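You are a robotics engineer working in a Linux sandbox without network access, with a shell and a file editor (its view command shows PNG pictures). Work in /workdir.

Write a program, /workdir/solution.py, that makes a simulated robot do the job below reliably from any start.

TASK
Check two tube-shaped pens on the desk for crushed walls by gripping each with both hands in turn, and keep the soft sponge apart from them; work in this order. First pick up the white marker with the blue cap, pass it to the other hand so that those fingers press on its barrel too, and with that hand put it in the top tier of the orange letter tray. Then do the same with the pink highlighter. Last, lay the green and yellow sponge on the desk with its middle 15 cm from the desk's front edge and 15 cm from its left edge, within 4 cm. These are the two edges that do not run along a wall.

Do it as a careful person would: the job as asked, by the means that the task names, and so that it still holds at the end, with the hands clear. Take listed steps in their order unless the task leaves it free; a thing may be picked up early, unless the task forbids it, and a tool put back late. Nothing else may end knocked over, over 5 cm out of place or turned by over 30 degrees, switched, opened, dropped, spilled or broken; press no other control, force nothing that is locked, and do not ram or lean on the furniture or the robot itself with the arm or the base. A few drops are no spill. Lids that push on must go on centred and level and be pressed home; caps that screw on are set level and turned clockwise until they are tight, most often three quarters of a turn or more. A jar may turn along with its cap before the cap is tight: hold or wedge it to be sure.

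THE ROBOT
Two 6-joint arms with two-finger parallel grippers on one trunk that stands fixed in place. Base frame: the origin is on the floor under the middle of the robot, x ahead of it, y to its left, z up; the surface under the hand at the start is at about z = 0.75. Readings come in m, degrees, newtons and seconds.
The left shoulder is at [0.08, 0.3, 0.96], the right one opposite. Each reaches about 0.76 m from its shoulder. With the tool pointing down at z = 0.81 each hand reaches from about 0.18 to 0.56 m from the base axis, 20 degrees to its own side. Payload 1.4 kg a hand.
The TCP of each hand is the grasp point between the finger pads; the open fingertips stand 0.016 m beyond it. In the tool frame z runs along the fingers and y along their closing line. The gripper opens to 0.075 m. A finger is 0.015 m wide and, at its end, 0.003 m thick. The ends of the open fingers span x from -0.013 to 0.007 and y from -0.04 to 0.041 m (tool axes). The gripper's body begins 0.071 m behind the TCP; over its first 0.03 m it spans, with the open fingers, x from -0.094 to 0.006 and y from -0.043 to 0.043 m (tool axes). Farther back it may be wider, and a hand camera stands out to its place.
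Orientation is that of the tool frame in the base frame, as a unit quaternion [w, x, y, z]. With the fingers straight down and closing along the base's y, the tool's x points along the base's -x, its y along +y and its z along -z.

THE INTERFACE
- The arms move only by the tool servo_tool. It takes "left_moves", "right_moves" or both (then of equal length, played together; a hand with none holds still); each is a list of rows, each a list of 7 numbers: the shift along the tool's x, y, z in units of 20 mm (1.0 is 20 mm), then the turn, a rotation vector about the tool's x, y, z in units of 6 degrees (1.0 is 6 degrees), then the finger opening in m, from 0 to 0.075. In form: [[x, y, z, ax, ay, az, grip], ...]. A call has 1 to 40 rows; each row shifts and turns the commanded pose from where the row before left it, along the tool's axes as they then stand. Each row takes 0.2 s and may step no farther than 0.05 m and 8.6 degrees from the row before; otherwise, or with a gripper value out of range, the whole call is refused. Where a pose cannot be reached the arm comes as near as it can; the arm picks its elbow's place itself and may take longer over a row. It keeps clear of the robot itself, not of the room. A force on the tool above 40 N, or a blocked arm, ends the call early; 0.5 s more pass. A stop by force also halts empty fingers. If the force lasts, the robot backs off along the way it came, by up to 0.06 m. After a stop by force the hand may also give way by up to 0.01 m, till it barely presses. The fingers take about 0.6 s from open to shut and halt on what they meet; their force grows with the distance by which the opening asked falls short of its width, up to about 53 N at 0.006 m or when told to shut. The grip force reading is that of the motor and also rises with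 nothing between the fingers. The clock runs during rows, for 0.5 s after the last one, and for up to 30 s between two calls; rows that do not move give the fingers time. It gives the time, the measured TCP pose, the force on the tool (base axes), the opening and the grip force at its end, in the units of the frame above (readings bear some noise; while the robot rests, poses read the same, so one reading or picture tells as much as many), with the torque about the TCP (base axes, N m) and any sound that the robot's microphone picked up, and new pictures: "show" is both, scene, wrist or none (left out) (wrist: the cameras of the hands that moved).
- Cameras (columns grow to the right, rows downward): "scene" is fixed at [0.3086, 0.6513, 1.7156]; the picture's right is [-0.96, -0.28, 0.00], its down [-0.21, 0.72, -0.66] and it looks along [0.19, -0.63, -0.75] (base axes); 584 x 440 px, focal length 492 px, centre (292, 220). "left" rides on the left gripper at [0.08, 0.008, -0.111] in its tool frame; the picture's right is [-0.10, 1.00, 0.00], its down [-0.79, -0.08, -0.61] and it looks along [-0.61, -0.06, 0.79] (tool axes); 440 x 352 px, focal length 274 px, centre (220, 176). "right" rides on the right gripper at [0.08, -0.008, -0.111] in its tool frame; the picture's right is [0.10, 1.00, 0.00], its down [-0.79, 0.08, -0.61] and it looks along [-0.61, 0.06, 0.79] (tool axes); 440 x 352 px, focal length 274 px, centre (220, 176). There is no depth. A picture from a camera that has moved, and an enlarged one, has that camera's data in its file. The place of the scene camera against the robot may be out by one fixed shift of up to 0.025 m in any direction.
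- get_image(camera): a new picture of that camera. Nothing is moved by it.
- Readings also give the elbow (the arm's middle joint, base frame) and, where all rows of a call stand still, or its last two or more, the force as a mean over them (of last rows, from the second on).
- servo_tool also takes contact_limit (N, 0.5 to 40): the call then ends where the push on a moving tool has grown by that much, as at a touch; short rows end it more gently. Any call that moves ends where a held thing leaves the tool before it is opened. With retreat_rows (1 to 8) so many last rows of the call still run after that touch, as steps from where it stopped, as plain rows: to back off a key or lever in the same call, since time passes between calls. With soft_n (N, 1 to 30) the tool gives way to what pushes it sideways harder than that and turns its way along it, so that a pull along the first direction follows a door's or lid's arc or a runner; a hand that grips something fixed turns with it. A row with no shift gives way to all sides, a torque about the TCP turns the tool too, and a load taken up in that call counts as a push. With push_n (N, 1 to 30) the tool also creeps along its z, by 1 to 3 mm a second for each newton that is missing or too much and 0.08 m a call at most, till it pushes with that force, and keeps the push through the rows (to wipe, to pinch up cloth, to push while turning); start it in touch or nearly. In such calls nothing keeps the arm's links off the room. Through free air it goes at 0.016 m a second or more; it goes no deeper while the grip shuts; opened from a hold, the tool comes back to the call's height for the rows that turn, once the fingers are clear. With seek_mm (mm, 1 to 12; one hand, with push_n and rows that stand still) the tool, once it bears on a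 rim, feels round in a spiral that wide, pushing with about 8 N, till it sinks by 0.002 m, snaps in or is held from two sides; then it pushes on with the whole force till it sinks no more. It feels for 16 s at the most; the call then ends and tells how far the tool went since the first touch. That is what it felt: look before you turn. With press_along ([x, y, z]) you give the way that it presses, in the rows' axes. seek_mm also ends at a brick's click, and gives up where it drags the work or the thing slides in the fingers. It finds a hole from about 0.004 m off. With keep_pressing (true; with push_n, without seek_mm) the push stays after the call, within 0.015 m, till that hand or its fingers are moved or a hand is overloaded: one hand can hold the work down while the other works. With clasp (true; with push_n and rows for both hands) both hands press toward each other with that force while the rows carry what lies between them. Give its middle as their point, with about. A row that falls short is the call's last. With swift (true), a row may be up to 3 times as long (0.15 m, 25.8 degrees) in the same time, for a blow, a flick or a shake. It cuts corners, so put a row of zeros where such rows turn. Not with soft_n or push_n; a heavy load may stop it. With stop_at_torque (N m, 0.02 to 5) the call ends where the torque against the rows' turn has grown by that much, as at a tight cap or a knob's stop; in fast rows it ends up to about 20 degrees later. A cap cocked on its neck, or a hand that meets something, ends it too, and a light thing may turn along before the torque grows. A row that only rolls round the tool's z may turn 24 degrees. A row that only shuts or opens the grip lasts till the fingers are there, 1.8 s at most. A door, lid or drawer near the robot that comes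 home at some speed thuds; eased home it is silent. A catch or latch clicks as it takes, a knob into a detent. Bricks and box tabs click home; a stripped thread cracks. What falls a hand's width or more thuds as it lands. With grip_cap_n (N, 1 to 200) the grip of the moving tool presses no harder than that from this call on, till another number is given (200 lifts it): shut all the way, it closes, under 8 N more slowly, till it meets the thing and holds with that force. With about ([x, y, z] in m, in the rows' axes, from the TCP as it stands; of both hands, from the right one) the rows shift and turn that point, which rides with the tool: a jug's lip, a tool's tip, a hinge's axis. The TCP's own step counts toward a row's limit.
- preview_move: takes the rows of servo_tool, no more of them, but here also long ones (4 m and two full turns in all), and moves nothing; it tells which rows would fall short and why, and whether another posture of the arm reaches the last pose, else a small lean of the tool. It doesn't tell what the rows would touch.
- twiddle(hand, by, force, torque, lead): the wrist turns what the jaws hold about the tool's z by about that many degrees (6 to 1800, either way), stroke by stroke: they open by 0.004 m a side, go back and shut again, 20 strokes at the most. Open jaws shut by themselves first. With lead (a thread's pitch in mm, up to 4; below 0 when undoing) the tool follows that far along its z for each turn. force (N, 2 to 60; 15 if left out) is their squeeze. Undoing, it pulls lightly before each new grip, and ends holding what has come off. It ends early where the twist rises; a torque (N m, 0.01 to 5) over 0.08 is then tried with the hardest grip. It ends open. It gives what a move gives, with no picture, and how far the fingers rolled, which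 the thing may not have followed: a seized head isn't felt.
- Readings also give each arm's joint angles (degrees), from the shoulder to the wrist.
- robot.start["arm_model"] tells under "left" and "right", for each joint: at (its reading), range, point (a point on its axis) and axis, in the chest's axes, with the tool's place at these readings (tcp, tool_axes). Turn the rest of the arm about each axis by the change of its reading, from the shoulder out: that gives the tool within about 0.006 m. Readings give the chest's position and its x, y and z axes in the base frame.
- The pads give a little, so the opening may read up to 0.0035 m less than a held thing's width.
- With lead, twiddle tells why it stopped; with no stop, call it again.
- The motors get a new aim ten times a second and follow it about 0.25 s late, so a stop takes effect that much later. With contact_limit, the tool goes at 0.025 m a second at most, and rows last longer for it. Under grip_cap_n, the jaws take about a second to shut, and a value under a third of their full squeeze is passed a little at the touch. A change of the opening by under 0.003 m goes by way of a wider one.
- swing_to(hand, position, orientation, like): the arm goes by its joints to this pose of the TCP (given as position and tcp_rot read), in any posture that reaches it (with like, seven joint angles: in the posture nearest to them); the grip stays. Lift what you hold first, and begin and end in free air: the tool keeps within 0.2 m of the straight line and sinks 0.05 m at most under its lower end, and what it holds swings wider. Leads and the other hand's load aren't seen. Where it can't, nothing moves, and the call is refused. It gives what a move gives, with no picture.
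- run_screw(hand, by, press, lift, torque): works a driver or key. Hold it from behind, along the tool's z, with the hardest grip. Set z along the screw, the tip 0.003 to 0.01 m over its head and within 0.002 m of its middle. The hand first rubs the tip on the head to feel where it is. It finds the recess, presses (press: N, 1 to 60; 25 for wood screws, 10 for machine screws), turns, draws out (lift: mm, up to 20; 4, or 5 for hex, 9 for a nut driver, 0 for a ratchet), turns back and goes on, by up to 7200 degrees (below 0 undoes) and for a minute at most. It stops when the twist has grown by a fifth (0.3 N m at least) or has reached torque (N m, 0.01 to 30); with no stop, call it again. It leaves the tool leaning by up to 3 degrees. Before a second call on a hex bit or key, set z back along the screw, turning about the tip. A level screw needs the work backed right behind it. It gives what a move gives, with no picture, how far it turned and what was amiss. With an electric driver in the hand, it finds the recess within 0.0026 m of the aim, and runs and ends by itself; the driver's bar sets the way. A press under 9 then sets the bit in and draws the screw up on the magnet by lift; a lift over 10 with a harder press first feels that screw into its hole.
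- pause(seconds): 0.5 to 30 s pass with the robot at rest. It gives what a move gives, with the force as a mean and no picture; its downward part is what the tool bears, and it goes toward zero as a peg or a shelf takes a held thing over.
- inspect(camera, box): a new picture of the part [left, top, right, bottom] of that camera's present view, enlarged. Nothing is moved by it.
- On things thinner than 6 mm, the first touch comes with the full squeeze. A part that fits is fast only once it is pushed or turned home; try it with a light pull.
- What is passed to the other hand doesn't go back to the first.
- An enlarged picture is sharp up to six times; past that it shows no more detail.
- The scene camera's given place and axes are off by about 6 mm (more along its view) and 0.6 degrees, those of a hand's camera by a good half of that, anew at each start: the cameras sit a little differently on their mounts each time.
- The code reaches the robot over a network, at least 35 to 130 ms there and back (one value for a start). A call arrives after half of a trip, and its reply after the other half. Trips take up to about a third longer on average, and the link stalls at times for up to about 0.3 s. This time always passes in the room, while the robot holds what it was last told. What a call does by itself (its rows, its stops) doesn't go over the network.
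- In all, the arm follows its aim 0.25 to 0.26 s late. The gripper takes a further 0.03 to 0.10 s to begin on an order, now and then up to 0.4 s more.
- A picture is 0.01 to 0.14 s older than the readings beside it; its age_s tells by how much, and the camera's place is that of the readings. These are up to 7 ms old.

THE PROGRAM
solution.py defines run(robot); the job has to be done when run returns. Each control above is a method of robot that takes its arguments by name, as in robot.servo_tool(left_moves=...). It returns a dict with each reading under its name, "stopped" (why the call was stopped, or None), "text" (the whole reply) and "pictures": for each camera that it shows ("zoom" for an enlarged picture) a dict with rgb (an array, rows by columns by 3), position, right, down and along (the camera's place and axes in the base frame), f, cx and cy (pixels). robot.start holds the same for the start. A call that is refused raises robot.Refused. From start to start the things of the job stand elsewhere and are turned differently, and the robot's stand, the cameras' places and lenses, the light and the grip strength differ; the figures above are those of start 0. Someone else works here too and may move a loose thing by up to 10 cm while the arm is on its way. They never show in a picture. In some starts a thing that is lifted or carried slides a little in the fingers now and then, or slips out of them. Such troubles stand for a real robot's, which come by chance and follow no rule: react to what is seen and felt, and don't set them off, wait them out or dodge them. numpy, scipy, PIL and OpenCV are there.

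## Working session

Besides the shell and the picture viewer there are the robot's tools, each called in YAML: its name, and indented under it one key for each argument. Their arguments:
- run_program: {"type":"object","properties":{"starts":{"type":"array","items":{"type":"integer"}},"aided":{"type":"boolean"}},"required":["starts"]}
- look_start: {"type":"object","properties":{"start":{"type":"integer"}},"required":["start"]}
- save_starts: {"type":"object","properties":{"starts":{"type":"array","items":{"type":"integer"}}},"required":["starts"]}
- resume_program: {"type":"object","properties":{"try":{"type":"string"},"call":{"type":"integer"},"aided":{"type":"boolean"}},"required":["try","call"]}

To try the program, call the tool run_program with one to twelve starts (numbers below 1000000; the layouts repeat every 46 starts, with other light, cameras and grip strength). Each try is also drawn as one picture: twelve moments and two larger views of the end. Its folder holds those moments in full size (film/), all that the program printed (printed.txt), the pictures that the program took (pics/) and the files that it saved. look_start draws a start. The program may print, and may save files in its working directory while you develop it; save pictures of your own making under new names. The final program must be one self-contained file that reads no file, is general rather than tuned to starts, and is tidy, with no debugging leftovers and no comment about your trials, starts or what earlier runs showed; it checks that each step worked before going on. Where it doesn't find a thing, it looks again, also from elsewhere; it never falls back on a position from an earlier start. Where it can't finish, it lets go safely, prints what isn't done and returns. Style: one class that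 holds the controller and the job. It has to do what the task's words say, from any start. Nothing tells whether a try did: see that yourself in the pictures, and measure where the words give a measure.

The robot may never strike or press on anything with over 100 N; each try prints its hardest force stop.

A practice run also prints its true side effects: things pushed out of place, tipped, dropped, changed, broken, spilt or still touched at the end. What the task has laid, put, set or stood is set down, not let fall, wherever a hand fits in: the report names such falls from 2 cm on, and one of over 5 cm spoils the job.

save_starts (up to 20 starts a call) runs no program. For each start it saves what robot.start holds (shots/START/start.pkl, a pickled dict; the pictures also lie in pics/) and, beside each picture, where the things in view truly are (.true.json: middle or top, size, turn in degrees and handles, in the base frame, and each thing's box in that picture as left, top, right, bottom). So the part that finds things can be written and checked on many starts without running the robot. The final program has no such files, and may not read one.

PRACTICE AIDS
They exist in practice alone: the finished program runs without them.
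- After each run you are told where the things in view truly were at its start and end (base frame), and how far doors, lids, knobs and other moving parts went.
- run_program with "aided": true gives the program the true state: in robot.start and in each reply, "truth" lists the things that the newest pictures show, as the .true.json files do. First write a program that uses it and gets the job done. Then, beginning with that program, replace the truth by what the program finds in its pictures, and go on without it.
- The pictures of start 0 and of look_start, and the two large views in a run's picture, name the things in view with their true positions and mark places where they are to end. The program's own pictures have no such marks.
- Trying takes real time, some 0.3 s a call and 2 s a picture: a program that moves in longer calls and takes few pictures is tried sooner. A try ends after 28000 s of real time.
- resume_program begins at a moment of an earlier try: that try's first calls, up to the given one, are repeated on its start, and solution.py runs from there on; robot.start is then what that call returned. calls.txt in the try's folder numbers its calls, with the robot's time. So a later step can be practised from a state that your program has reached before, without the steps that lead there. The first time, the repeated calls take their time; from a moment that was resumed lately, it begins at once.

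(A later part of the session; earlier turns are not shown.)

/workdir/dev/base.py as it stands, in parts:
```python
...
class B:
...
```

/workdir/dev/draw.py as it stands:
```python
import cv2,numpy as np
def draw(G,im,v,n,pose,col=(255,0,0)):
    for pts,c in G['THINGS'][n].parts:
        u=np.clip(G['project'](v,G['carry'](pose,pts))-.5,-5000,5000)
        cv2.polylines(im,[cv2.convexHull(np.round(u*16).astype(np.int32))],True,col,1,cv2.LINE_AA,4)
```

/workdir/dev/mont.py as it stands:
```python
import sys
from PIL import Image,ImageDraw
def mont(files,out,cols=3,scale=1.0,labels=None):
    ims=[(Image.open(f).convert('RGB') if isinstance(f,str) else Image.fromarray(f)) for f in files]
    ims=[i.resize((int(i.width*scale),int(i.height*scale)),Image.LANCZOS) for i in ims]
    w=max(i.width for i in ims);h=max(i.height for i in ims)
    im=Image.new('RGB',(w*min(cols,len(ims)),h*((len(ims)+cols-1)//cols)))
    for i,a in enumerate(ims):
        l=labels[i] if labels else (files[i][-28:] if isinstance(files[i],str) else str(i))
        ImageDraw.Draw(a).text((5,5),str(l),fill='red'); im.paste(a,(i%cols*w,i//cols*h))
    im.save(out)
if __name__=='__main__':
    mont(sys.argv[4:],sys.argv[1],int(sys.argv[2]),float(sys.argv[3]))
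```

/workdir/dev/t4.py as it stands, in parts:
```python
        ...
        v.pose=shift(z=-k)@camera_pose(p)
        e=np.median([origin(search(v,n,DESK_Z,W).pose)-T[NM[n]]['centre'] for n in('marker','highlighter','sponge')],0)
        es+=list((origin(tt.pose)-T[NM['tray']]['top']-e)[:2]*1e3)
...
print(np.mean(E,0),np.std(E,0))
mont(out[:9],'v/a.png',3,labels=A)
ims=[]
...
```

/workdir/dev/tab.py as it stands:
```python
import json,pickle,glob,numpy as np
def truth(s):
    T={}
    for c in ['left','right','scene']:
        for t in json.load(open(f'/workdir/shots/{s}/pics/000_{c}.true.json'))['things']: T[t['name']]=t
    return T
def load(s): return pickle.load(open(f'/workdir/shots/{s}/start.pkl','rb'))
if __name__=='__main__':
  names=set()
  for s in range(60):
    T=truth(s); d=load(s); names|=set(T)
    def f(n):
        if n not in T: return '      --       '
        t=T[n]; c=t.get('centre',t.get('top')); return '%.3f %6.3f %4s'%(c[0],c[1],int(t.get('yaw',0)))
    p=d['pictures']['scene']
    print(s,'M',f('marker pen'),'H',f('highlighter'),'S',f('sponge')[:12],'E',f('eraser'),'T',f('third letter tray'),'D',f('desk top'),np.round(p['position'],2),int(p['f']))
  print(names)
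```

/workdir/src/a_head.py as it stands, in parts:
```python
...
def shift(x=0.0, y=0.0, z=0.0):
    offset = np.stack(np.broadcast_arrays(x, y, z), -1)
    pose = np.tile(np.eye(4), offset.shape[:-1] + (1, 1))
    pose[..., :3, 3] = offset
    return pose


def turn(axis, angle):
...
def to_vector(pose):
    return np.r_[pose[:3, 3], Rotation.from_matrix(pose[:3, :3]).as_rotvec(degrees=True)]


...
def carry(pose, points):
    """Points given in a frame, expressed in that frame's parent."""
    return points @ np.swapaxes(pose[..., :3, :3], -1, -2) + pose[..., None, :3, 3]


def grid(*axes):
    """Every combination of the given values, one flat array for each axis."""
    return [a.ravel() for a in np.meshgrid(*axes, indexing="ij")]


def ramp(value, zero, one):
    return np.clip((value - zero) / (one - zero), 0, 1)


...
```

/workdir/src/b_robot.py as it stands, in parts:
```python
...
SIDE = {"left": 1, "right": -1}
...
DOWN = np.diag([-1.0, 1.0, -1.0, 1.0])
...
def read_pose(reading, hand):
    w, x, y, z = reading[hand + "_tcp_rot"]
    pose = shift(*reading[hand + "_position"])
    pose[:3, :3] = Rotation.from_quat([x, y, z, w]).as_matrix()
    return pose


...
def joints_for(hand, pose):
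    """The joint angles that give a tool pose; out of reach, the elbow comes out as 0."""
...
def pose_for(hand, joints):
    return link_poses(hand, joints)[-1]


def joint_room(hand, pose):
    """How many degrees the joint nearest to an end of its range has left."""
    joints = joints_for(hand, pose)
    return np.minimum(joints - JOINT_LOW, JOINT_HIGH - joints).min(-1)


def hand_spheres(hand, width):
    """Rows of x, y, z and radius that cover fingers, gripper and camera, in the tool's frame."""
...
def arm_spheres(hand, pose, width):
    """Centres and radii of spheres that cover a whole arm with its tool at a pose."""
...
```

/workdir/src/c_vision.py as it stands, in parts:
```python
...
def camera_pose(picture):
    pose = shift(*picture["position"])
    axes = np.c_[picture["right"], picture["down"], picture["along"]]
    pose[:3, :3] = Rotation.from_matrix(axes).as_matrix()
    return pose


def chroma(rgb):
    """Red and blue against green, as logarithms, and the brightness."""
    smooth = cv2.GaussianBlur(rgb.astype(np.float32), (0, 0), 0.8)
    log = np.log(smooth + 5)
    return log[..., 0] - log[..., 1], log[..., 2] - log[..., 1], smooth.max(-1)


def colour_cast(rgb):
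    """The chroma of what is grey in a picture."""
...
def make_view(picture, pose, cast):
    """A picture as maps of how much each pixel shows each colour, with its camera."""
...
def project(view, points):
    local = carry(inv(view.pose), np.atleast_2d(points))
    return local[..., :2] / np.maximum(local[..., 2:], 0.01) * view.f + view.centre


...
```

View /workdir/v/a.png

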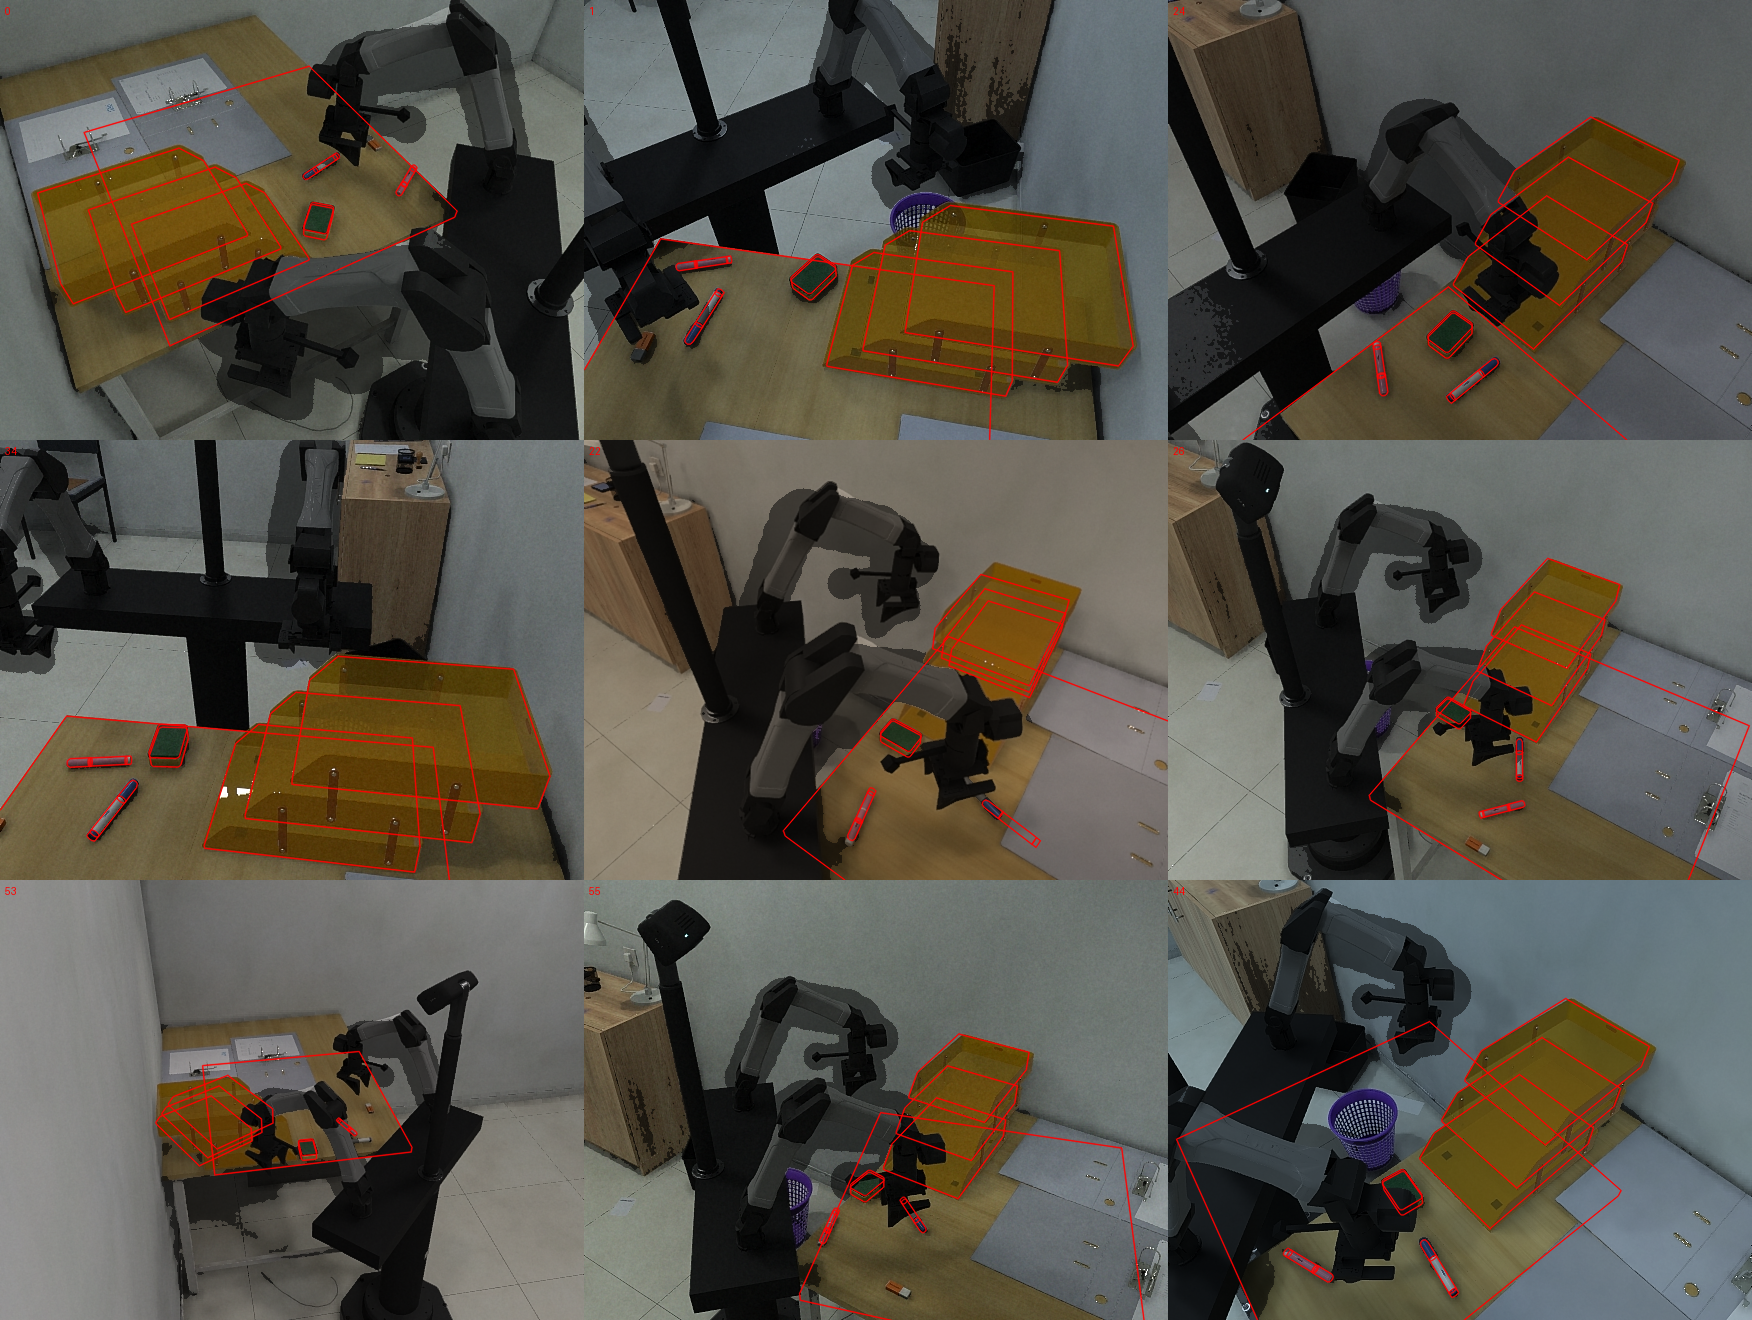

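View /workdir/v/b.png

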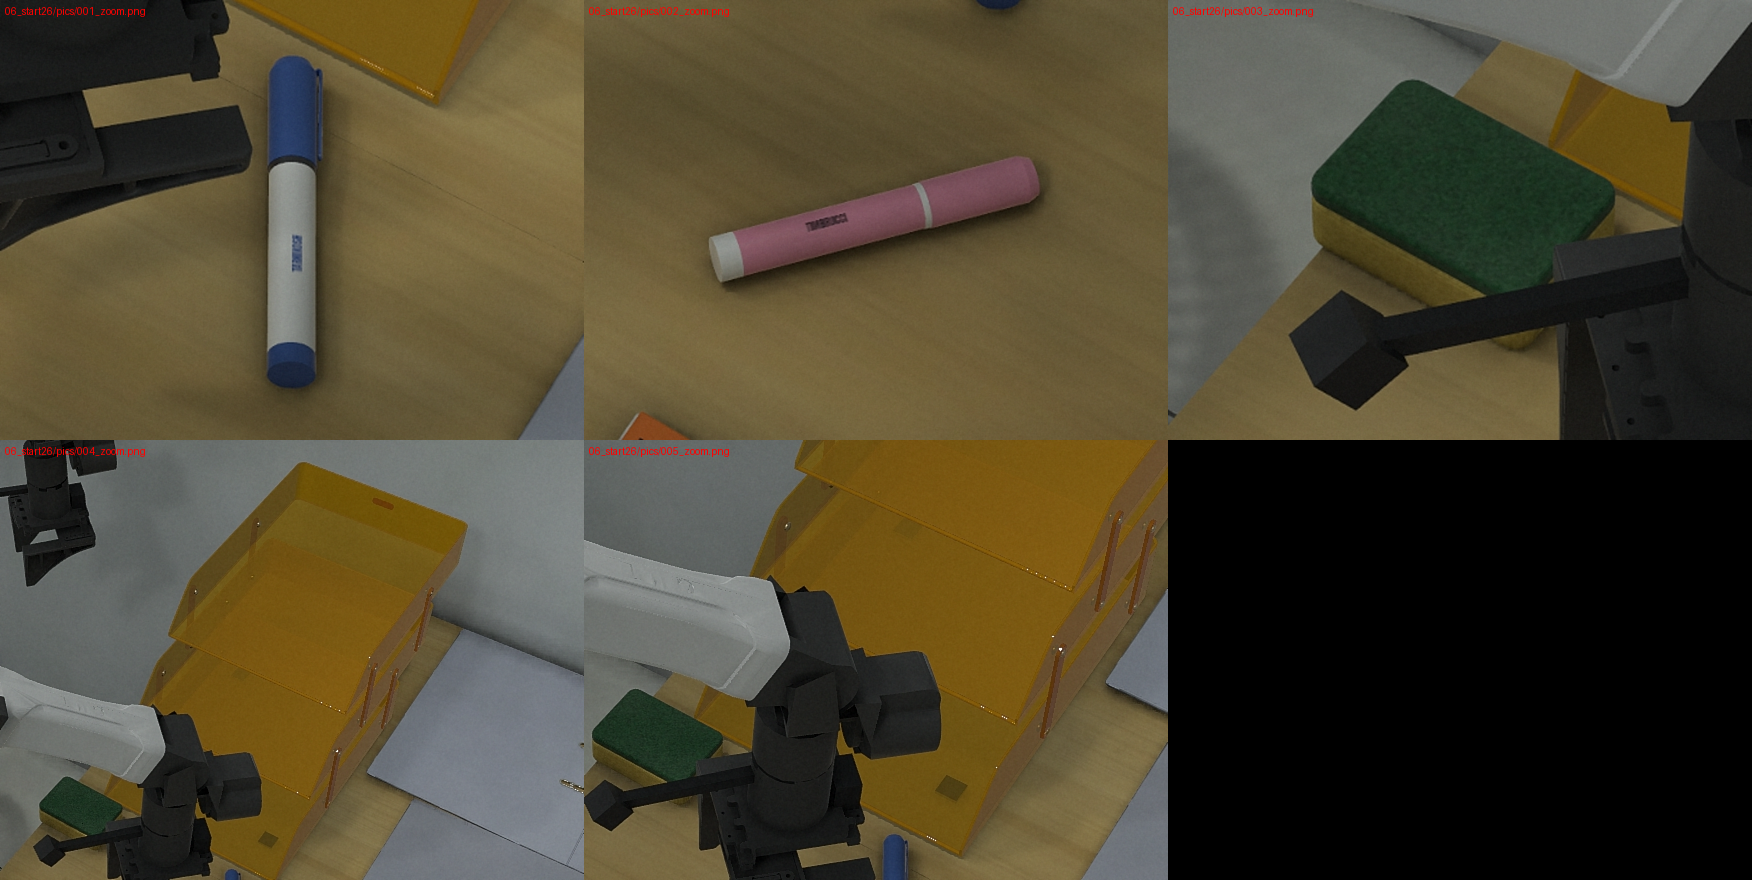

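```bash
cd /workdir; sed -i "s/for n in('marker','highlighter','sponge')\],0)/for n in('marker','highlighter','sponge') if search(v,n,DESK_Z,W)],0)/; s/mont(out\[:9\],'v\/a.png',3,/mont(out[:6],'v\/a.png',3,.8,/" dev/t4.py; python3 dev/t4.py && python3 dev/mont.py v/c.png 1 .85 v/a.png v/b.png
```

```text
22 [ 2.3  1.3  0.5 -2.3  9. ] 43.7 0.96 0.97
24 [-6.7  2.9 -6.6  2.6  2.1] 90.5 0.93 0.95
53 [ -9.1 -35.8 -11.1 -37.8  28.5] 44.4 0.98 0.99
55 [-10.4   7.2  -7.9   7.7  -7.4] 46.4 0.93 0.95
44 [-5.3 11.  -5.9  9.6  5.3] 46.2 0.94 0.96
33 [ -8.5   3.   -3.1   9.8 -16.9] 45.8 0.91 0.93
5 [-1.6  2.5 -4.7  0.2 12.9] 44.5 0.97 0.99
17 [-3.9  1.5 -3.6  0.6  3.2] 45.1 0.97 0.98
41 [ 4.4  5.3 -1.6 -1.  17.1] 44.9 0.98 0.99
54 [-5.9  9.7 -4.3 11.  -5. ] 45.7 0.91 0.94
1 [ 5.5  7.2 -4.1 -1.4 20.4] 44.7 0.98 0.99
2 [-1.4  8.2 -5.8  4.2 17.1] 45.7 0.97 0.98
3 [ 7.5  0.1  3.1 -3.5 12.1] 44.2 0.98 0.89
4 [-0.6 -5.7 -1.9 -5.8  2.7] 44.2 0.96 0.95
6 [ 7.5  1.7  1.7 -5.9 14. ] 43.9 0.98 0.98
7 [11.7  3.2  1.4 -3.4 22.4] 44.1 0.98 0.99
8 [ 2.2  4.4 -2.4 -0.  13.2] 44.8 0.98 0.98
9 [ 3.3 -2.6 -3.2 -6.3 13.3] 44.0 0.96 0.91
10 [ 3.6  3.2  0.2 -1.8  8.9] 44.0 0.97 0.98
11 [17.8  9.8  6.5 -4.4 27.5] 43.3 0.96 0.97
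12 [ 3.2 -5.1  1.7 -6.7  5.5] 44.1 0.96 0.89
13 [-2.3 -4.5 -3.6 -6.1  5.4] 44.4 0.97 0.90
14 [-0.1  1.3 -4.3 -1.1  9.7] 45.0 0.96 0.93
15 [ 4.5  0.4  1.1 -1.7  6.9] 44.7 0.94 0.97
16 [ 9.5  9.4 -0.3 -3.4 21.8] 44.4 0.97 0.98
18 [ 5.1  4.3 -4.8 -0.9 21.6] 44.6 0.98 0.96
19 [ 9.2 -0.2 -2.2 -6.3 22.6] 44.1 0.96 0.97
20 [-50.1 -12.4 -72.9 -26.4  60.9] 164.9 0.83 0.93
21 [12.9 16.8  0.4  1.5 30.7] 44.9 0.96 0.98
23 [ 1.4 10.3 -2.1  3.7 11.9] 44.7 0.97 0.97
25 [ 5.   6.6 -3.   0.4 14.7] 45.2 0.98 0.99
34 [ 8.4  1.6  8.7 -0.8  7. ] 88.6 0.98 0.98
[ 0.6  2.1 -4.2 -2.4 13.1] [11.2  8.8 13.   9.1 13.4]
```

```bash
cd /workdir; cat > dev/t5.py <<'E'
import sys,time,pickle; sys.path.insert(0,'/workdir/dev')
from tab import truth,load
from mont import mont
exec(open('src/a_head.py').read()+open('src/b_robot.py').read()+open('src/c_vision.py').read())
out=[];o2=[]
for s in [53,55,33,24]:
    p=load(s)['pictures']['scene']; cast=colour_cast(p['rgb'])
    L=pickle.load(open(f'runs/007_start{s}/log.pkl','rb')); p=L[-1][2]['pictures']['zoom']
    r,b,v=chroma(p['rgb']); r-=cast[0]; b-=cast[1]
    out.append(p['rgb']); o2.append((np.dstack([ramp(r,.12,.3),ramp(-b,.52,.66),ramp(-b,.14,.26)*.5])*255).astype(np.uint8))
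mont(out+o2,'v/a.png',4,.75)
E
python3 dev/t5.py
```

```text
(no output)
```

View /workdir/v/a.png

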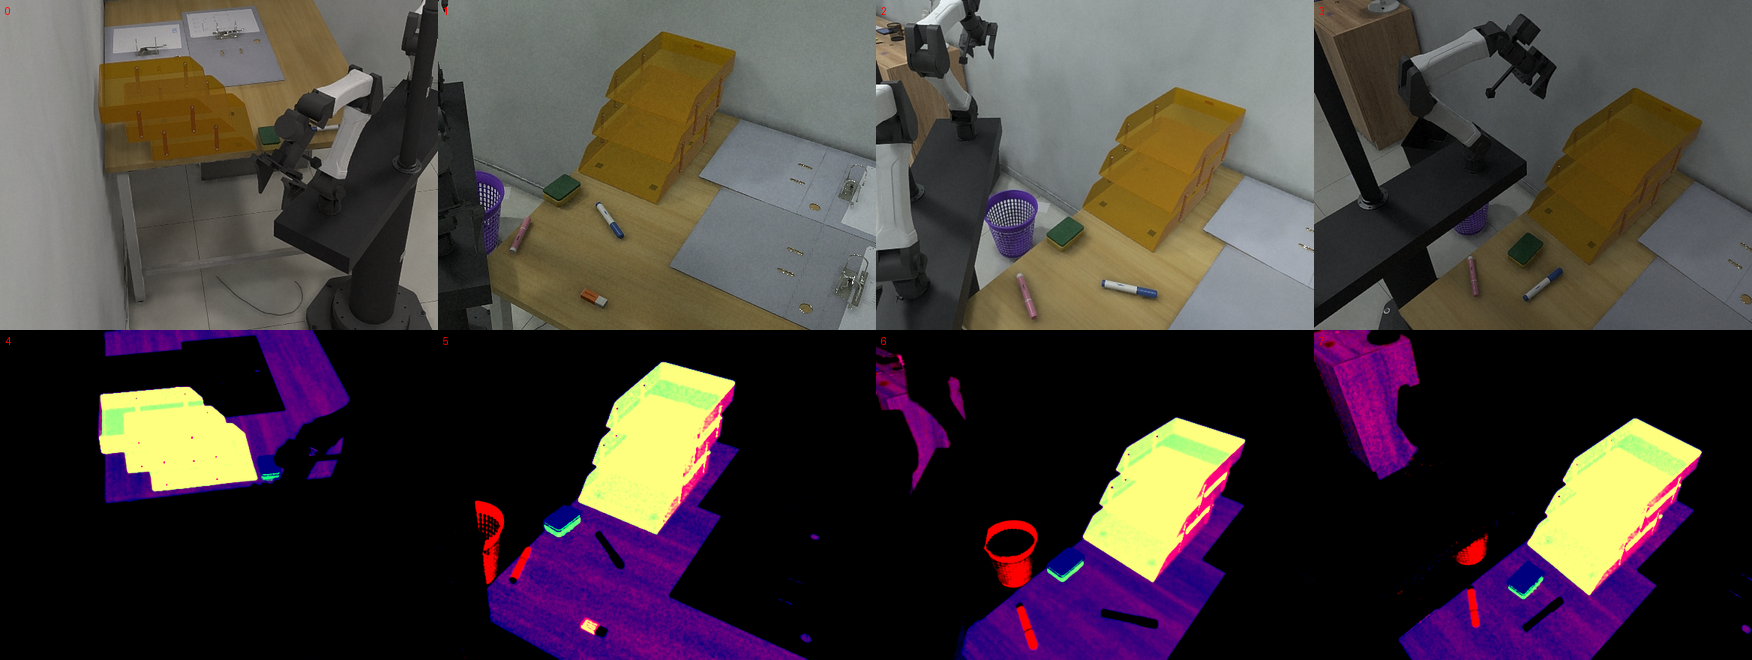

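```bash
cd /workdir; cat > dev/t6.py <<'E'
import sys,time,pickle; sys.path.insert(0,'/workdir/dev')
from tab import truth,load
exec(open('src/a_head.py').read()+open('src/b_robot.py').read()+open('src/c_vision.py').read())
from scipy.spatial.distance import cdist
np.set_printoptions(precision=1,suppress=True,linewidth=200)
q=np.array([10,20,70,30,25,-40.]); print(joints_for('left',pose_for('left',q)))
def Lp(r): return shift(-.021)@turn('x',r)@turn('y',-50)@DOWN@shift(.003,0,-.003)
def Rp(r,flip,th): return shift(.021)@turn('x',r)@turn('z',flip)@turn('y',-th)@DOWN@shift(.002,0,-.009)
A=hand_spheres('left',.045);B=hand_spheres('right',.035)
for flip in(0,180):
  for th in(0,15,30,45):
    print(flip,th,[int(1e3*(cdist(carry(Lp(psi),A[:,:3]),carry(Rp(0,flip,th),B[:,:3]))-A[:,3:]-B[:,3]).min()) for psi in range(0,181,20)])
for P in[(.38,-.15,.84),(.42,.08,.84),(.55,-.05,.84)]:
 for flip in(0,180):
  for th in(0,20,45):
    h,t,r,psi=grid(np.arange(-180,180,15),[-30,-15,0,15,30],np.arange(-90,91,15),[-140,-120,-100,-80,80,100,120,140])
    F=shift(*P)@turn('z',h)@turn('y',t); L=F@Lp(r+psi); R=F@Rp(r,flip,th)
    room=np.minimum(joint_room('left',L),joint_room('right',R)); k=np.flatnonzero(room>8); res=[]
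    for i in k:
        a,ra=arm_spheres('left',L[i],.045); b,rb=arm_spheres('right',R[i],.035)
        c=min((cdist(a,b)-ra[:,None]-rb).min(),(a[:,2]-ra).min()-.76,(b[:,2]-rb).min()-.76)
        res.append((min(c,.02)+min(room[i],25)*2e-4-abs(t[i])*1e-5,int(c*1e3),int(room[i]),int(h[i]),int(t[i]),int(r[i]),int(psi[i])))
    res.sort(reverse=True); print(P,flip,th,sum(x[1]>15 for x in res),[x[1:] for x in res[:3]])
E
python3 dev/t6.py
cat > dev/t7.py <<'E'
import sys,time,pickle; sys.path.insert(0,'/workdir/dev')
from tab import truth,load
exec(open('src/a_head.py').read()+open('src/b_robot.py').read()+open('src/c_vision.py').read())
np.set_printoptions(precision=2,suppress=True,linewidth=200)
def tips(view,guess):
    out=[]
    for u in guess:
        r=int(view.f*.075); x,y=int(u[0]),int(u[1]); w=view.bright[y-r:y+r,x-r:x+r]
        dark=np.percentile(w[-3:],15); light=np.percentile(w[:r],50)
        n,lab=cv2.connectedComponents(cv2.morphologyEx((w<(dark+light)/2).astype(np.uint8),cv2.MORPH_OPEN,np.ones((3,3),np.uint8)))
        k=np.bincount(lab[-1],minlength=2)[1:].argmax()+1; ys,xs=np.nonzero(lab==k); top=ys<ys.min()+view.f*.011
        out.append([x-r+xs[top].mean()+.5,y-r+ys.min()])
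    return np.array(out)
for h in SIDE:
  for zoom in(0,1):
    E=[]
    for s in (range(60) if not zoom else [22, 24, 53, 55, 44, 33, 5, 17, 41, 54]):
        d=load(s); p=d['pictures'][h]
        if zoom: p=pickle.load(open(f'runs/007_start{s}/log.pkl','rb'))[1+(h=='right')][2]['pictures']['zoom']
        M=inv(read_pose(d,h))@camera_pose(p); v=make_view(p,M,[0,0]); P=np.array([[.007,-.039,.016],[.007,.039,.016]]); u=tips(v,project(v,P))
        rays=np.c_[(u-v.centre)/v.f,[1,1]]; loc=carry(inv(M),P)
        Aa=np.vstack([[[1,0,-r[0]],[0,1,-r[1]]] for r in rays]); b=np.concatenate([[l[0]-r[0]*l[2],l[1]-r[1]*l[2]] for r,l in zip(rays,loc)])
        x=np.linalg.lstsq(Aa,b,rcond=None)[0]; E.append([*x*1e3,norm(Aa@x-b)*1e3,s])
    E=np.array(E); print(h,zoom,to_vector(M)[:3]*1e3,np.median(E,0),E.std(0)); print(E[[22, 24, 53, 55, 44]] if not zoom else E[:5]); print('bad',E[(E[:,3]>1)|(abs(E[:,:3]).max(1)>8)])
E
python3 dev/t7.py
```

```text
[ 10.  20.  70.  30.  25. -40.]
0 0 [-20, -5, 19, 22, 24, 27, 24, 23, 22, 22]
0 15 [-33, -17, 7, 14, 18, 21, 20, 18, 17, 19]
0 30 [-30, -20, -4, -4, 7, 12, 11, 10, 11, 14]
0 45 [-31, -31, -11, -10, -4, 0, 4, 4, 2, 7]
180 0 [-30, -31, -16, -12, 1, 10, 10, 9, 11, 15]
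180 15 [-17, -15, -14, -4, 16, 20, 20, 18, 18, 21]
180 30 [-7, -11, -11, 11, 24, 28, 26, 24, 24, 24]
180 45 [8, 12, 8, 26, 30, 32, 28, 26, 25, 27]
(0.38, -0.15, 0.84) 0 0 371 [(27, 39, 0, 0, 45, -100), (27, 39, -30, 0, 45, -100), (27, 36, -15, 0, 45, -100)]
(0.38, -0.15, 0.84) 0 20 382 [(18, 32, -15, 0, 45, -100), (18, 35, 15, 0, 45, -100), (18, 27, 15, 0, 60, -100)]
(0.38, -0.15, 0.84) 0 45 0 [(4, 25, 15, 0, 60, -120), (4, 29, -45, 15, 30, -120), (4, 26, 15, 15, 75, -120)]
(0.38, -0.15, 0.84) 180 0 0 [(10, 25, -60, 15, 30, -120), (10, 25, -60, 30, 30, -120), (10, 26, -60, 0, 30, -100)]
(0.38, -0.15, 0.84) 180 20 171 [(23, 25, -135, 0, -30, 100), (22, 25, -135, 0, -45, 120), (20, 30, -120, 0, -15, 80)]
(0.38, -0.15, 0.84) 180 45 118 [(32, 28, -120, 0, -45, 100), (32, 25, -135, 0, -30, 100), (30, 36, -120, 0, -30, 80)]
(0.42, 0.08, 0.84) 0 0 256 [(27, 33, -30, 0, 60, -100), (27, 33, -30, 0, 45, -100), (27, 31, -45, 0, 60, -100)]
(0.42, 0.08, 0.84) 0 20 287 [(18, 29, 30, 0, 60, -100), (18, 33, -30, 0, 60, -100), (18, 33, -30, 0, 45, -100)]
(0.42, 0.08, 0.84) 0 45 0 [(4, 32, -30, 0, 60, -120), (4, 26, 30, 0, 75, -120), (4, 26, 30, 15, 90, -120)]
(0.42, 0.08, 0.84) 180 0 0 [(10, 25, -75, 0, 75, -120), (10, 31, -45, 15, 60, -120), (10, 27, -15, 15, 75, -120)]
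(0.42, 0.08, 0.84) 180 20 195 [(23, 29, -60, 0, 60, -100), (23, 27, -75, 0, 60, -100), (23, 25, -45, 0, 60, -100)]
(0.42, 0.08, 0.84) 180 45 121 [(32, 29, -60, 0, 60, -100), (32, 27, -75, 0, 60, -100), (32, 27, -105, 0, -45, 100)]
(0.55, -0.05, 0.84) 0 0 165 [(27, 47, -30, 0, 45, -100), (27, 46, -30, 0, 60, -100), (27, 45, -45, 0, 60, -100)]
(0.55, -0.05, 0.84) 0 20 226 [(18, 44, 0, 0, 45, -100), (18, 32, -15, 0, 30, -100), (18, 30, 0, 0, 75, -100)]
(0.55, -0.05, 0.84) 0 45 0 [(4, 39, 15, 0, 60, -120), (4, 31, -45, 0, 60, -120), (4, 38, -15, 0, 60, -120)]
(0.55, -0.05, 0.84) 180 0 0 [(10, 27, -45, 15, 60, -120), (10, 27, -30, 15, 75, -120), (10, 24, -45, 15, 75, -120)]
(0.55, -0.05, 0.84) 180 20 68 [(23, 25, -45, 15, 75, -100), (22, 25, -45, 15, 75, -120), (20, 25, -45, 15, 75, -80)]
(0.55, -0.05, 0.84) 180 45 45 [(30, 25, -120, 0, 0, 80), (30, 23, -105, 0, -15, 80), (32, 22, -120, 0, -30, 100)]
left 0 [  79.21    6.87 -110.85] [-0.5  -1.63  0.83  0.16 29.5 ] [ 2.3   2.27  4.28  0.19 17.32]
[[ 2.72 -1.01  3.33  0.52 22.  ]
 [-2.03 -1.5   2.96  0.18 24.  ]
 [ 2.92  2.44 -3.43  0.23 53.  ]
 [ 0.33  1.63  3.85  0.45 55.  ]
 [ 2.44 -4.32 -5.28  0.13 44.  ]]
bad [[ 2.74 -0.48  8.73  0.12 26.  ]
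 [ 1.32 -0.41  8.61  0.24 30.  ]
 [-0.2   2.13  8.98  0.04 52.  ]
 [ 0.79 -2.12  8.4   0.13 59.  ]]
left 1 [  81.54    8.21 -111.11] [ 0.06 -1.15  2.83  0.21 37.  ] [ 1.96  1.98  4.07  0.13 16.49]
[[ 2.81 -0.86  3.1   0.32 22.  ]
 [-1.87 -1.35  2.56  0.35 24.  ]
 [ 2.72  2.79 -3.79  0.13 53.  ]
 [ 0.62  1.9   3.68  0.42 55.  ]
 [ 2.32 -4.32 -5.24  0.16 44.  ]]
bad []
right 0 [  79.85   -7.22 -110.89] [ 0.12 -1.82  1.62  0.23 29.5 ] [ 2.12  1.8   5.09  0.86 17.32]
[[ 0.16  1.    1.95  0.69 22.  ]
 [ 2.47  0.62  4.01  0.38 24.  ]
 [-1.18 -2.16  6.18  0.59 53.  ]
 [ 0.87  0.04  6.02  0.1  55.  ]
 [ 0.47  0.92  2.13  0.35 44.  ]]
bad [[ 1.15  1.24  4.28  1.05  0.  ]
 [-0.05 -1.12  8.17  0.37  2.  ]
 [-2.35 -1.82  8.28  0.01  6.  ]
 [-1.96  1.91  8.45  0.05 12.  ]
 [-4.68 -2.63 15.54  2.68 15.  ]
 [ 2.06 -0.6  17.37  5.17 17.  ]
 [-3.3   1.36 -8.22  0.48 37.  ]
 [-4.21  1.55 17.19  3.94 46.  ]
 [-4.39 -2.81  8.44  0.04 48.  ]]
right 1 [  80.59   -8.61 -110.79] [ 0.67  0.32  2.69  0.23 37.  ] [ 1.91  1.27  5.64  1.52 16.49]
[[ 0.27  1.43  1.74  0.48 22.  ]
 [ 2.32  1.01  3.87  0.24 24.  ]
 [-1.04 -1.97  5.7   0.01 53.  ]
 [ 0.69  0.49  5.38  0.3  55.  ]
 [ 0.65  1.2   2.    0.04 44.  ]]
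bad [[ 2.59 -0.21 18.6   5.25 17.  ]]
```

```bash
cd /workdir && ls -la . src dev runs | head -80 && cat src/a_head.py
```

```text
.:
total 40
drwxr-xr-x  9 agent agent 4096 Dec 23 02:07 .
drwxr-xr-x 22 root  root  4096 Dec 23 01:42 ..
drwxr-xr-x  2 agent agent 4096 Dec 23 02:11 dev
drwxr-xr-x  2 agent agent 4096 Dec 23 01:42 pics
drwxr-xr-x 15 agent agent 4096 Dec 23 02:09 runs
drwxr-xr-x 62 agent agent 4096 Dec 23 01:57 shots
-rw-r--r--  1 agent agent 3014 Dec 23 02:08 solution.py
drwxr-xr-x  2 agent agent 4096 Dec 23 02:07 src
drwxr-xr-x  3 agent agent 4096 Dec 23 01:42 start0
drwxr-xr-x  2 agent agent 4096 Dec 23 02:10 v

dev:
total 64
drwxr-xr-x 2 agent agent 4096 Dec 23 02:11 .
drwxr-xr-x 9 agent agent 4096 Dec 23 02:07 ..
-rw-r--r-- 1 agent agent 2107 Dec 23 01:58 base.py
-rw-r--r-- 1 agent agent  272 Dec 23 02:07 draw.py
-rw-r--r-- 1 agent agent 4011 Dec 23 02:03 geo.py
-rw-r--r-- 1 agent agent 1281 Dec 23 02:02 kin.py
-rw-r--r-- 1 agent agent  744 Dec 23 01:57 mont.py
-rw-r--r-- 1 agent agent 1468 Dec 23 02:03 ortho.py
-rw-r--r-- 1 agent agent 1712 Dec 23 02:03 t1.py
-rw-r--r-- 1 agent agent 2441 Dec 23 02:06 t2.py
-rw-r--r-- 1 agent agent 1629 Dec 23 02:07 t3.py
-rw-r--r-- 1 agent agent 1711 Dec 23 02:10 t4.py
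-rw-r--r-- 1 agent agent  599 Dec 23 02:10 t5.py
-rw-r--r-- 1 agent agent 1597 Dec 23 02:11 t6.py
-rw-r--r-- 1 agent agent 1670 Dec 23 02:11 t7.py
-rw-r--r-- 1 agent agent  778 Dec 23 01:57 tab.py

runs:
total 60
drwxr-xr-x 15 agent agent 4096 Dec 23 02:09 .
drwxr-xr-x  9 agent agent 4096 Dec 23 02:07 ..
drwxr-xr-x  3 agent agent 4096 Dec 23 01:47 002_start1
drwxr-xr-x  4 agent agent 4096 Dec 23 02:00 005_start0
drwxr-xr-x  4 agent agent 4096 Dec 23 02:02 006_start26
drwxr-xr-x  4 agent agent 4096 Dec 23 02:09 007_start17
drwxr-xr-x  4 agent agent 4096 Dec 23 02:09 007_start22
drwxr-xr-x  4 agent agent 4096 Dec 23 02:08 007_start24
drwxr-xr-x  4 agent agent 4096 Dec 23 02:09 007_start33
drwxr-xr-x  4 agent agent 4096 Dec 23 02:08 007_start41
drwxr-xr-x  4 agent agent 4096 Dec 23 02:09 007_start44
drwxr-xr-x  4 agent agent 4096 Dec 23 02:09 007_start5
drwxr-xr-x  4 agent agent 4096 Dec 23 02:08 007_start53
drwxr-xr-x  4 agent agent 4096 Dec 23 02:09 007_start54
drwxr-xr-x  4 agent agent 4096 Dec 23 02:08 007_start55

src:
total 36
drwxr-xr-x 2 agent agent  4096 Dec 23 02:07 .
drwxr-xr-x 9 agent agent  4096 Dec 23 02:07 ..
-rw-r--r-- 1 agent agent  4793 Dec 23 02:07 a_head.py
-rw-r--r-- 1 agent agent  4534 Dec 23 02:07 b_robot.py
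-rw-r--r-- 1 agent agent 10759 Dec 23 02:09 c_vision.py
"""Pass two pens from hand to hand into a letter tray's top tier, then lay a sponge aside.

Lengths are in metres and angles in degrees. A pose is a 4 x 4 matrix, in the base
frame unless it is named otherwise; the geometry helpers also take stacks of poses.
"""
from types import SimpleNamespace

import cv2
import numpy as np
from numpy.linalg import inv, norm
from scipy.spatial.transform import Rotation


# ---------------------------------------------------------------- geometry

def shift(x=0.0, y=0.0, z=0.0):
    offset = np.stack(np.broadcast_arrays(x, y, z), -1)
    pose = np.tile(np.eye(4), offset.shape[:-1] + (1, 1))
    pose[..., :3, 3] = offset
    return pose


def turn(axis, angle):
    i, j = {"x": (1, 2), "y": (2, 0), "z": (0, 1)}[axis]
    angle = np.radians(angle)
    pose = np.tile(np.eye(4), np.shape(angle) + (1, 1))
    pose[..., i, i] = pose[..., j, j] = np.cos(angle)
    pose[..., j, i], pose[..., i, j] = np.sin(angle), -np.sin(angle)
    return pose


def from_vector(vector):
    """The pose given by a shift and a rotation vector."""
    pose = shift(*vector[:3])
    pose[:3, :3] = cv2.Rodrigues(np.radians(vector[3:]))[0]
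    return pose


def to_vector(pose):
    return np.r_[pose[:3, 3], Rotation.from_matrix(pose[:3, :3]).as_rotvec(degrees=True)]


def origin(pose):
    return pose[..., :3, 3]


def heading(pose):
    return np.degrees(np.arctan2(pose[..., 1, 0], pose[..., 0, 0]))


def carry(pose, points):
    """Points given in a frame, expressed in that frame's parent."""
    return points @ np.swapaxes(pose[..., :3, :3], -1, -2) + pose[..., None, :3, 3]


def grid(*axes):
    """Every combination of the given values, one flat array for each axis."""
    return [a.ravel() for a in np.meshgrid(*axes, indexing="ij")]


def ramp(value, zero, one):
    return np.clip((value - zero) / (one - zero), 0, 1)


def box_distance(points, centre, half):
    beyond = np.abs(points - centre) - half
    return norm(np.maximum(beyond, 0), axis=-1) + np.minimum(beyond.max(-1), 0)


def tube(*rings):
    """Corner points of a round body along x, from (x, radius) pairs."""
    around = np.linspace(0, 2 * np.pi, 24, endpoint=False)
    return np.array([[x, r * np.cos(a), r * np.sin(a)] for x, r in rings for a in around])


def slab(half_x, half_y, bottom, top, radius):
    """Corner points of a level block with rounded upright edges."""
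    around = np.radians(np.arange(7.5, 360, 15))
    rim = np.c_[np.cos(around), np.sin(around)]
    rim = np.sign(rim) * [half_x - radius, half_y - radius] + radius * rim
    return np.array([[x, y, z] for x, y in rim for z in (bottom, top)])


# -------------------------------------------------------------- the things

DESK_Z = 0.75
SPONGE_FROM_EDGES = 0.15

# The tray's frame: the middle of the top tier's floor, x from the open front to the back.
TIER_HALF = np.array([0.176, 0.125])
TIER_WALL = 0.063
TIER_RAMP = 0.05
TIER_STEP = np.array([0.075, 0.0, 0.089])
TIER = np.array([[x, y, z] for y in (-TIER_HALF[1], TIER_HALF[1]) for x, z in (
    (-TIER_HALF[0], -0.003), (-TIER_HALF[0], 0.005), (TIER_RAMP - TIER_HALF[0], TIER_WALL),
    (TIER_HALF[0], TIER_WALL), (TIER_HALF[0], -0.003))])

# Each thing is a set of convex, coloured parts and is told by its key colour. "rest" is the
# height of its frame over what it lies on. A pen's x runs from its tail to its cap, and
# "holds" are two places on its barrel that leave room for both hands.
THINGS = {
    "marker": SimpleNamespace(
        key="blue", rest=0.009, half=(0.0675, 0.009, 0.009), holds=(-0.041, 0.003), parts=[
            (tube((-0.0675, 0.0083), (-0.0585, 0.0083)), "blue"),
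            (tube((-0.0585, 0.0086), (0.0222, 0.0086)), "white"),
            (tube((0.0222, 0.0088), (0.059, 0.0085), (0.065, 0.0065), (0.0675, 0.003)), "blue")]),
    "highlighter": SimpleNamespace(
        key="pink", rest=0.0083, half=(0.061, 0.0085, 0.0085), holds=(-0.038, 0.003), parts=[
            (tube((-0.061, 0.008), (-0.052, 0.008)), "white"),
            (tube((-0.052, 0.008), (0.017, 0.008)), "pink"),
            (tube((0.017, 0.0083), (0.0198, 0.0083)), "white"),
            (tube((0.0198, 0.0084), (0.057, 0.0084), (0.061, 0.006)), "pink")]),
    "sponge": SimpleNamespace(
        key="green", rest=0.016, half=(0.045, 0.03, 0.016), parts=[
            (slab(0.045, 0.03, -0.016, 0.008, 0.008), "yellow"),
            (slab(0.045, 0.03, 0.008, 0.016, 0.008), "green")]),
    "tray": SimpleNamespace(
        key="orange", rest=0.184, parts=[(TIER - k * TIER_STEP, "orange") for k in range(3)]),
    # The desk's frame: its free corner, with x and y along the two free edges.
    "desk": SimpleNamespace(
        key="wood", rest=0.0, parts=[(slab(0.4, 0.4, -0.025, 0, 0) + [0.4, 0.4, 0], "wood")]),
}
PENS = ("marker", "highlighter")
```

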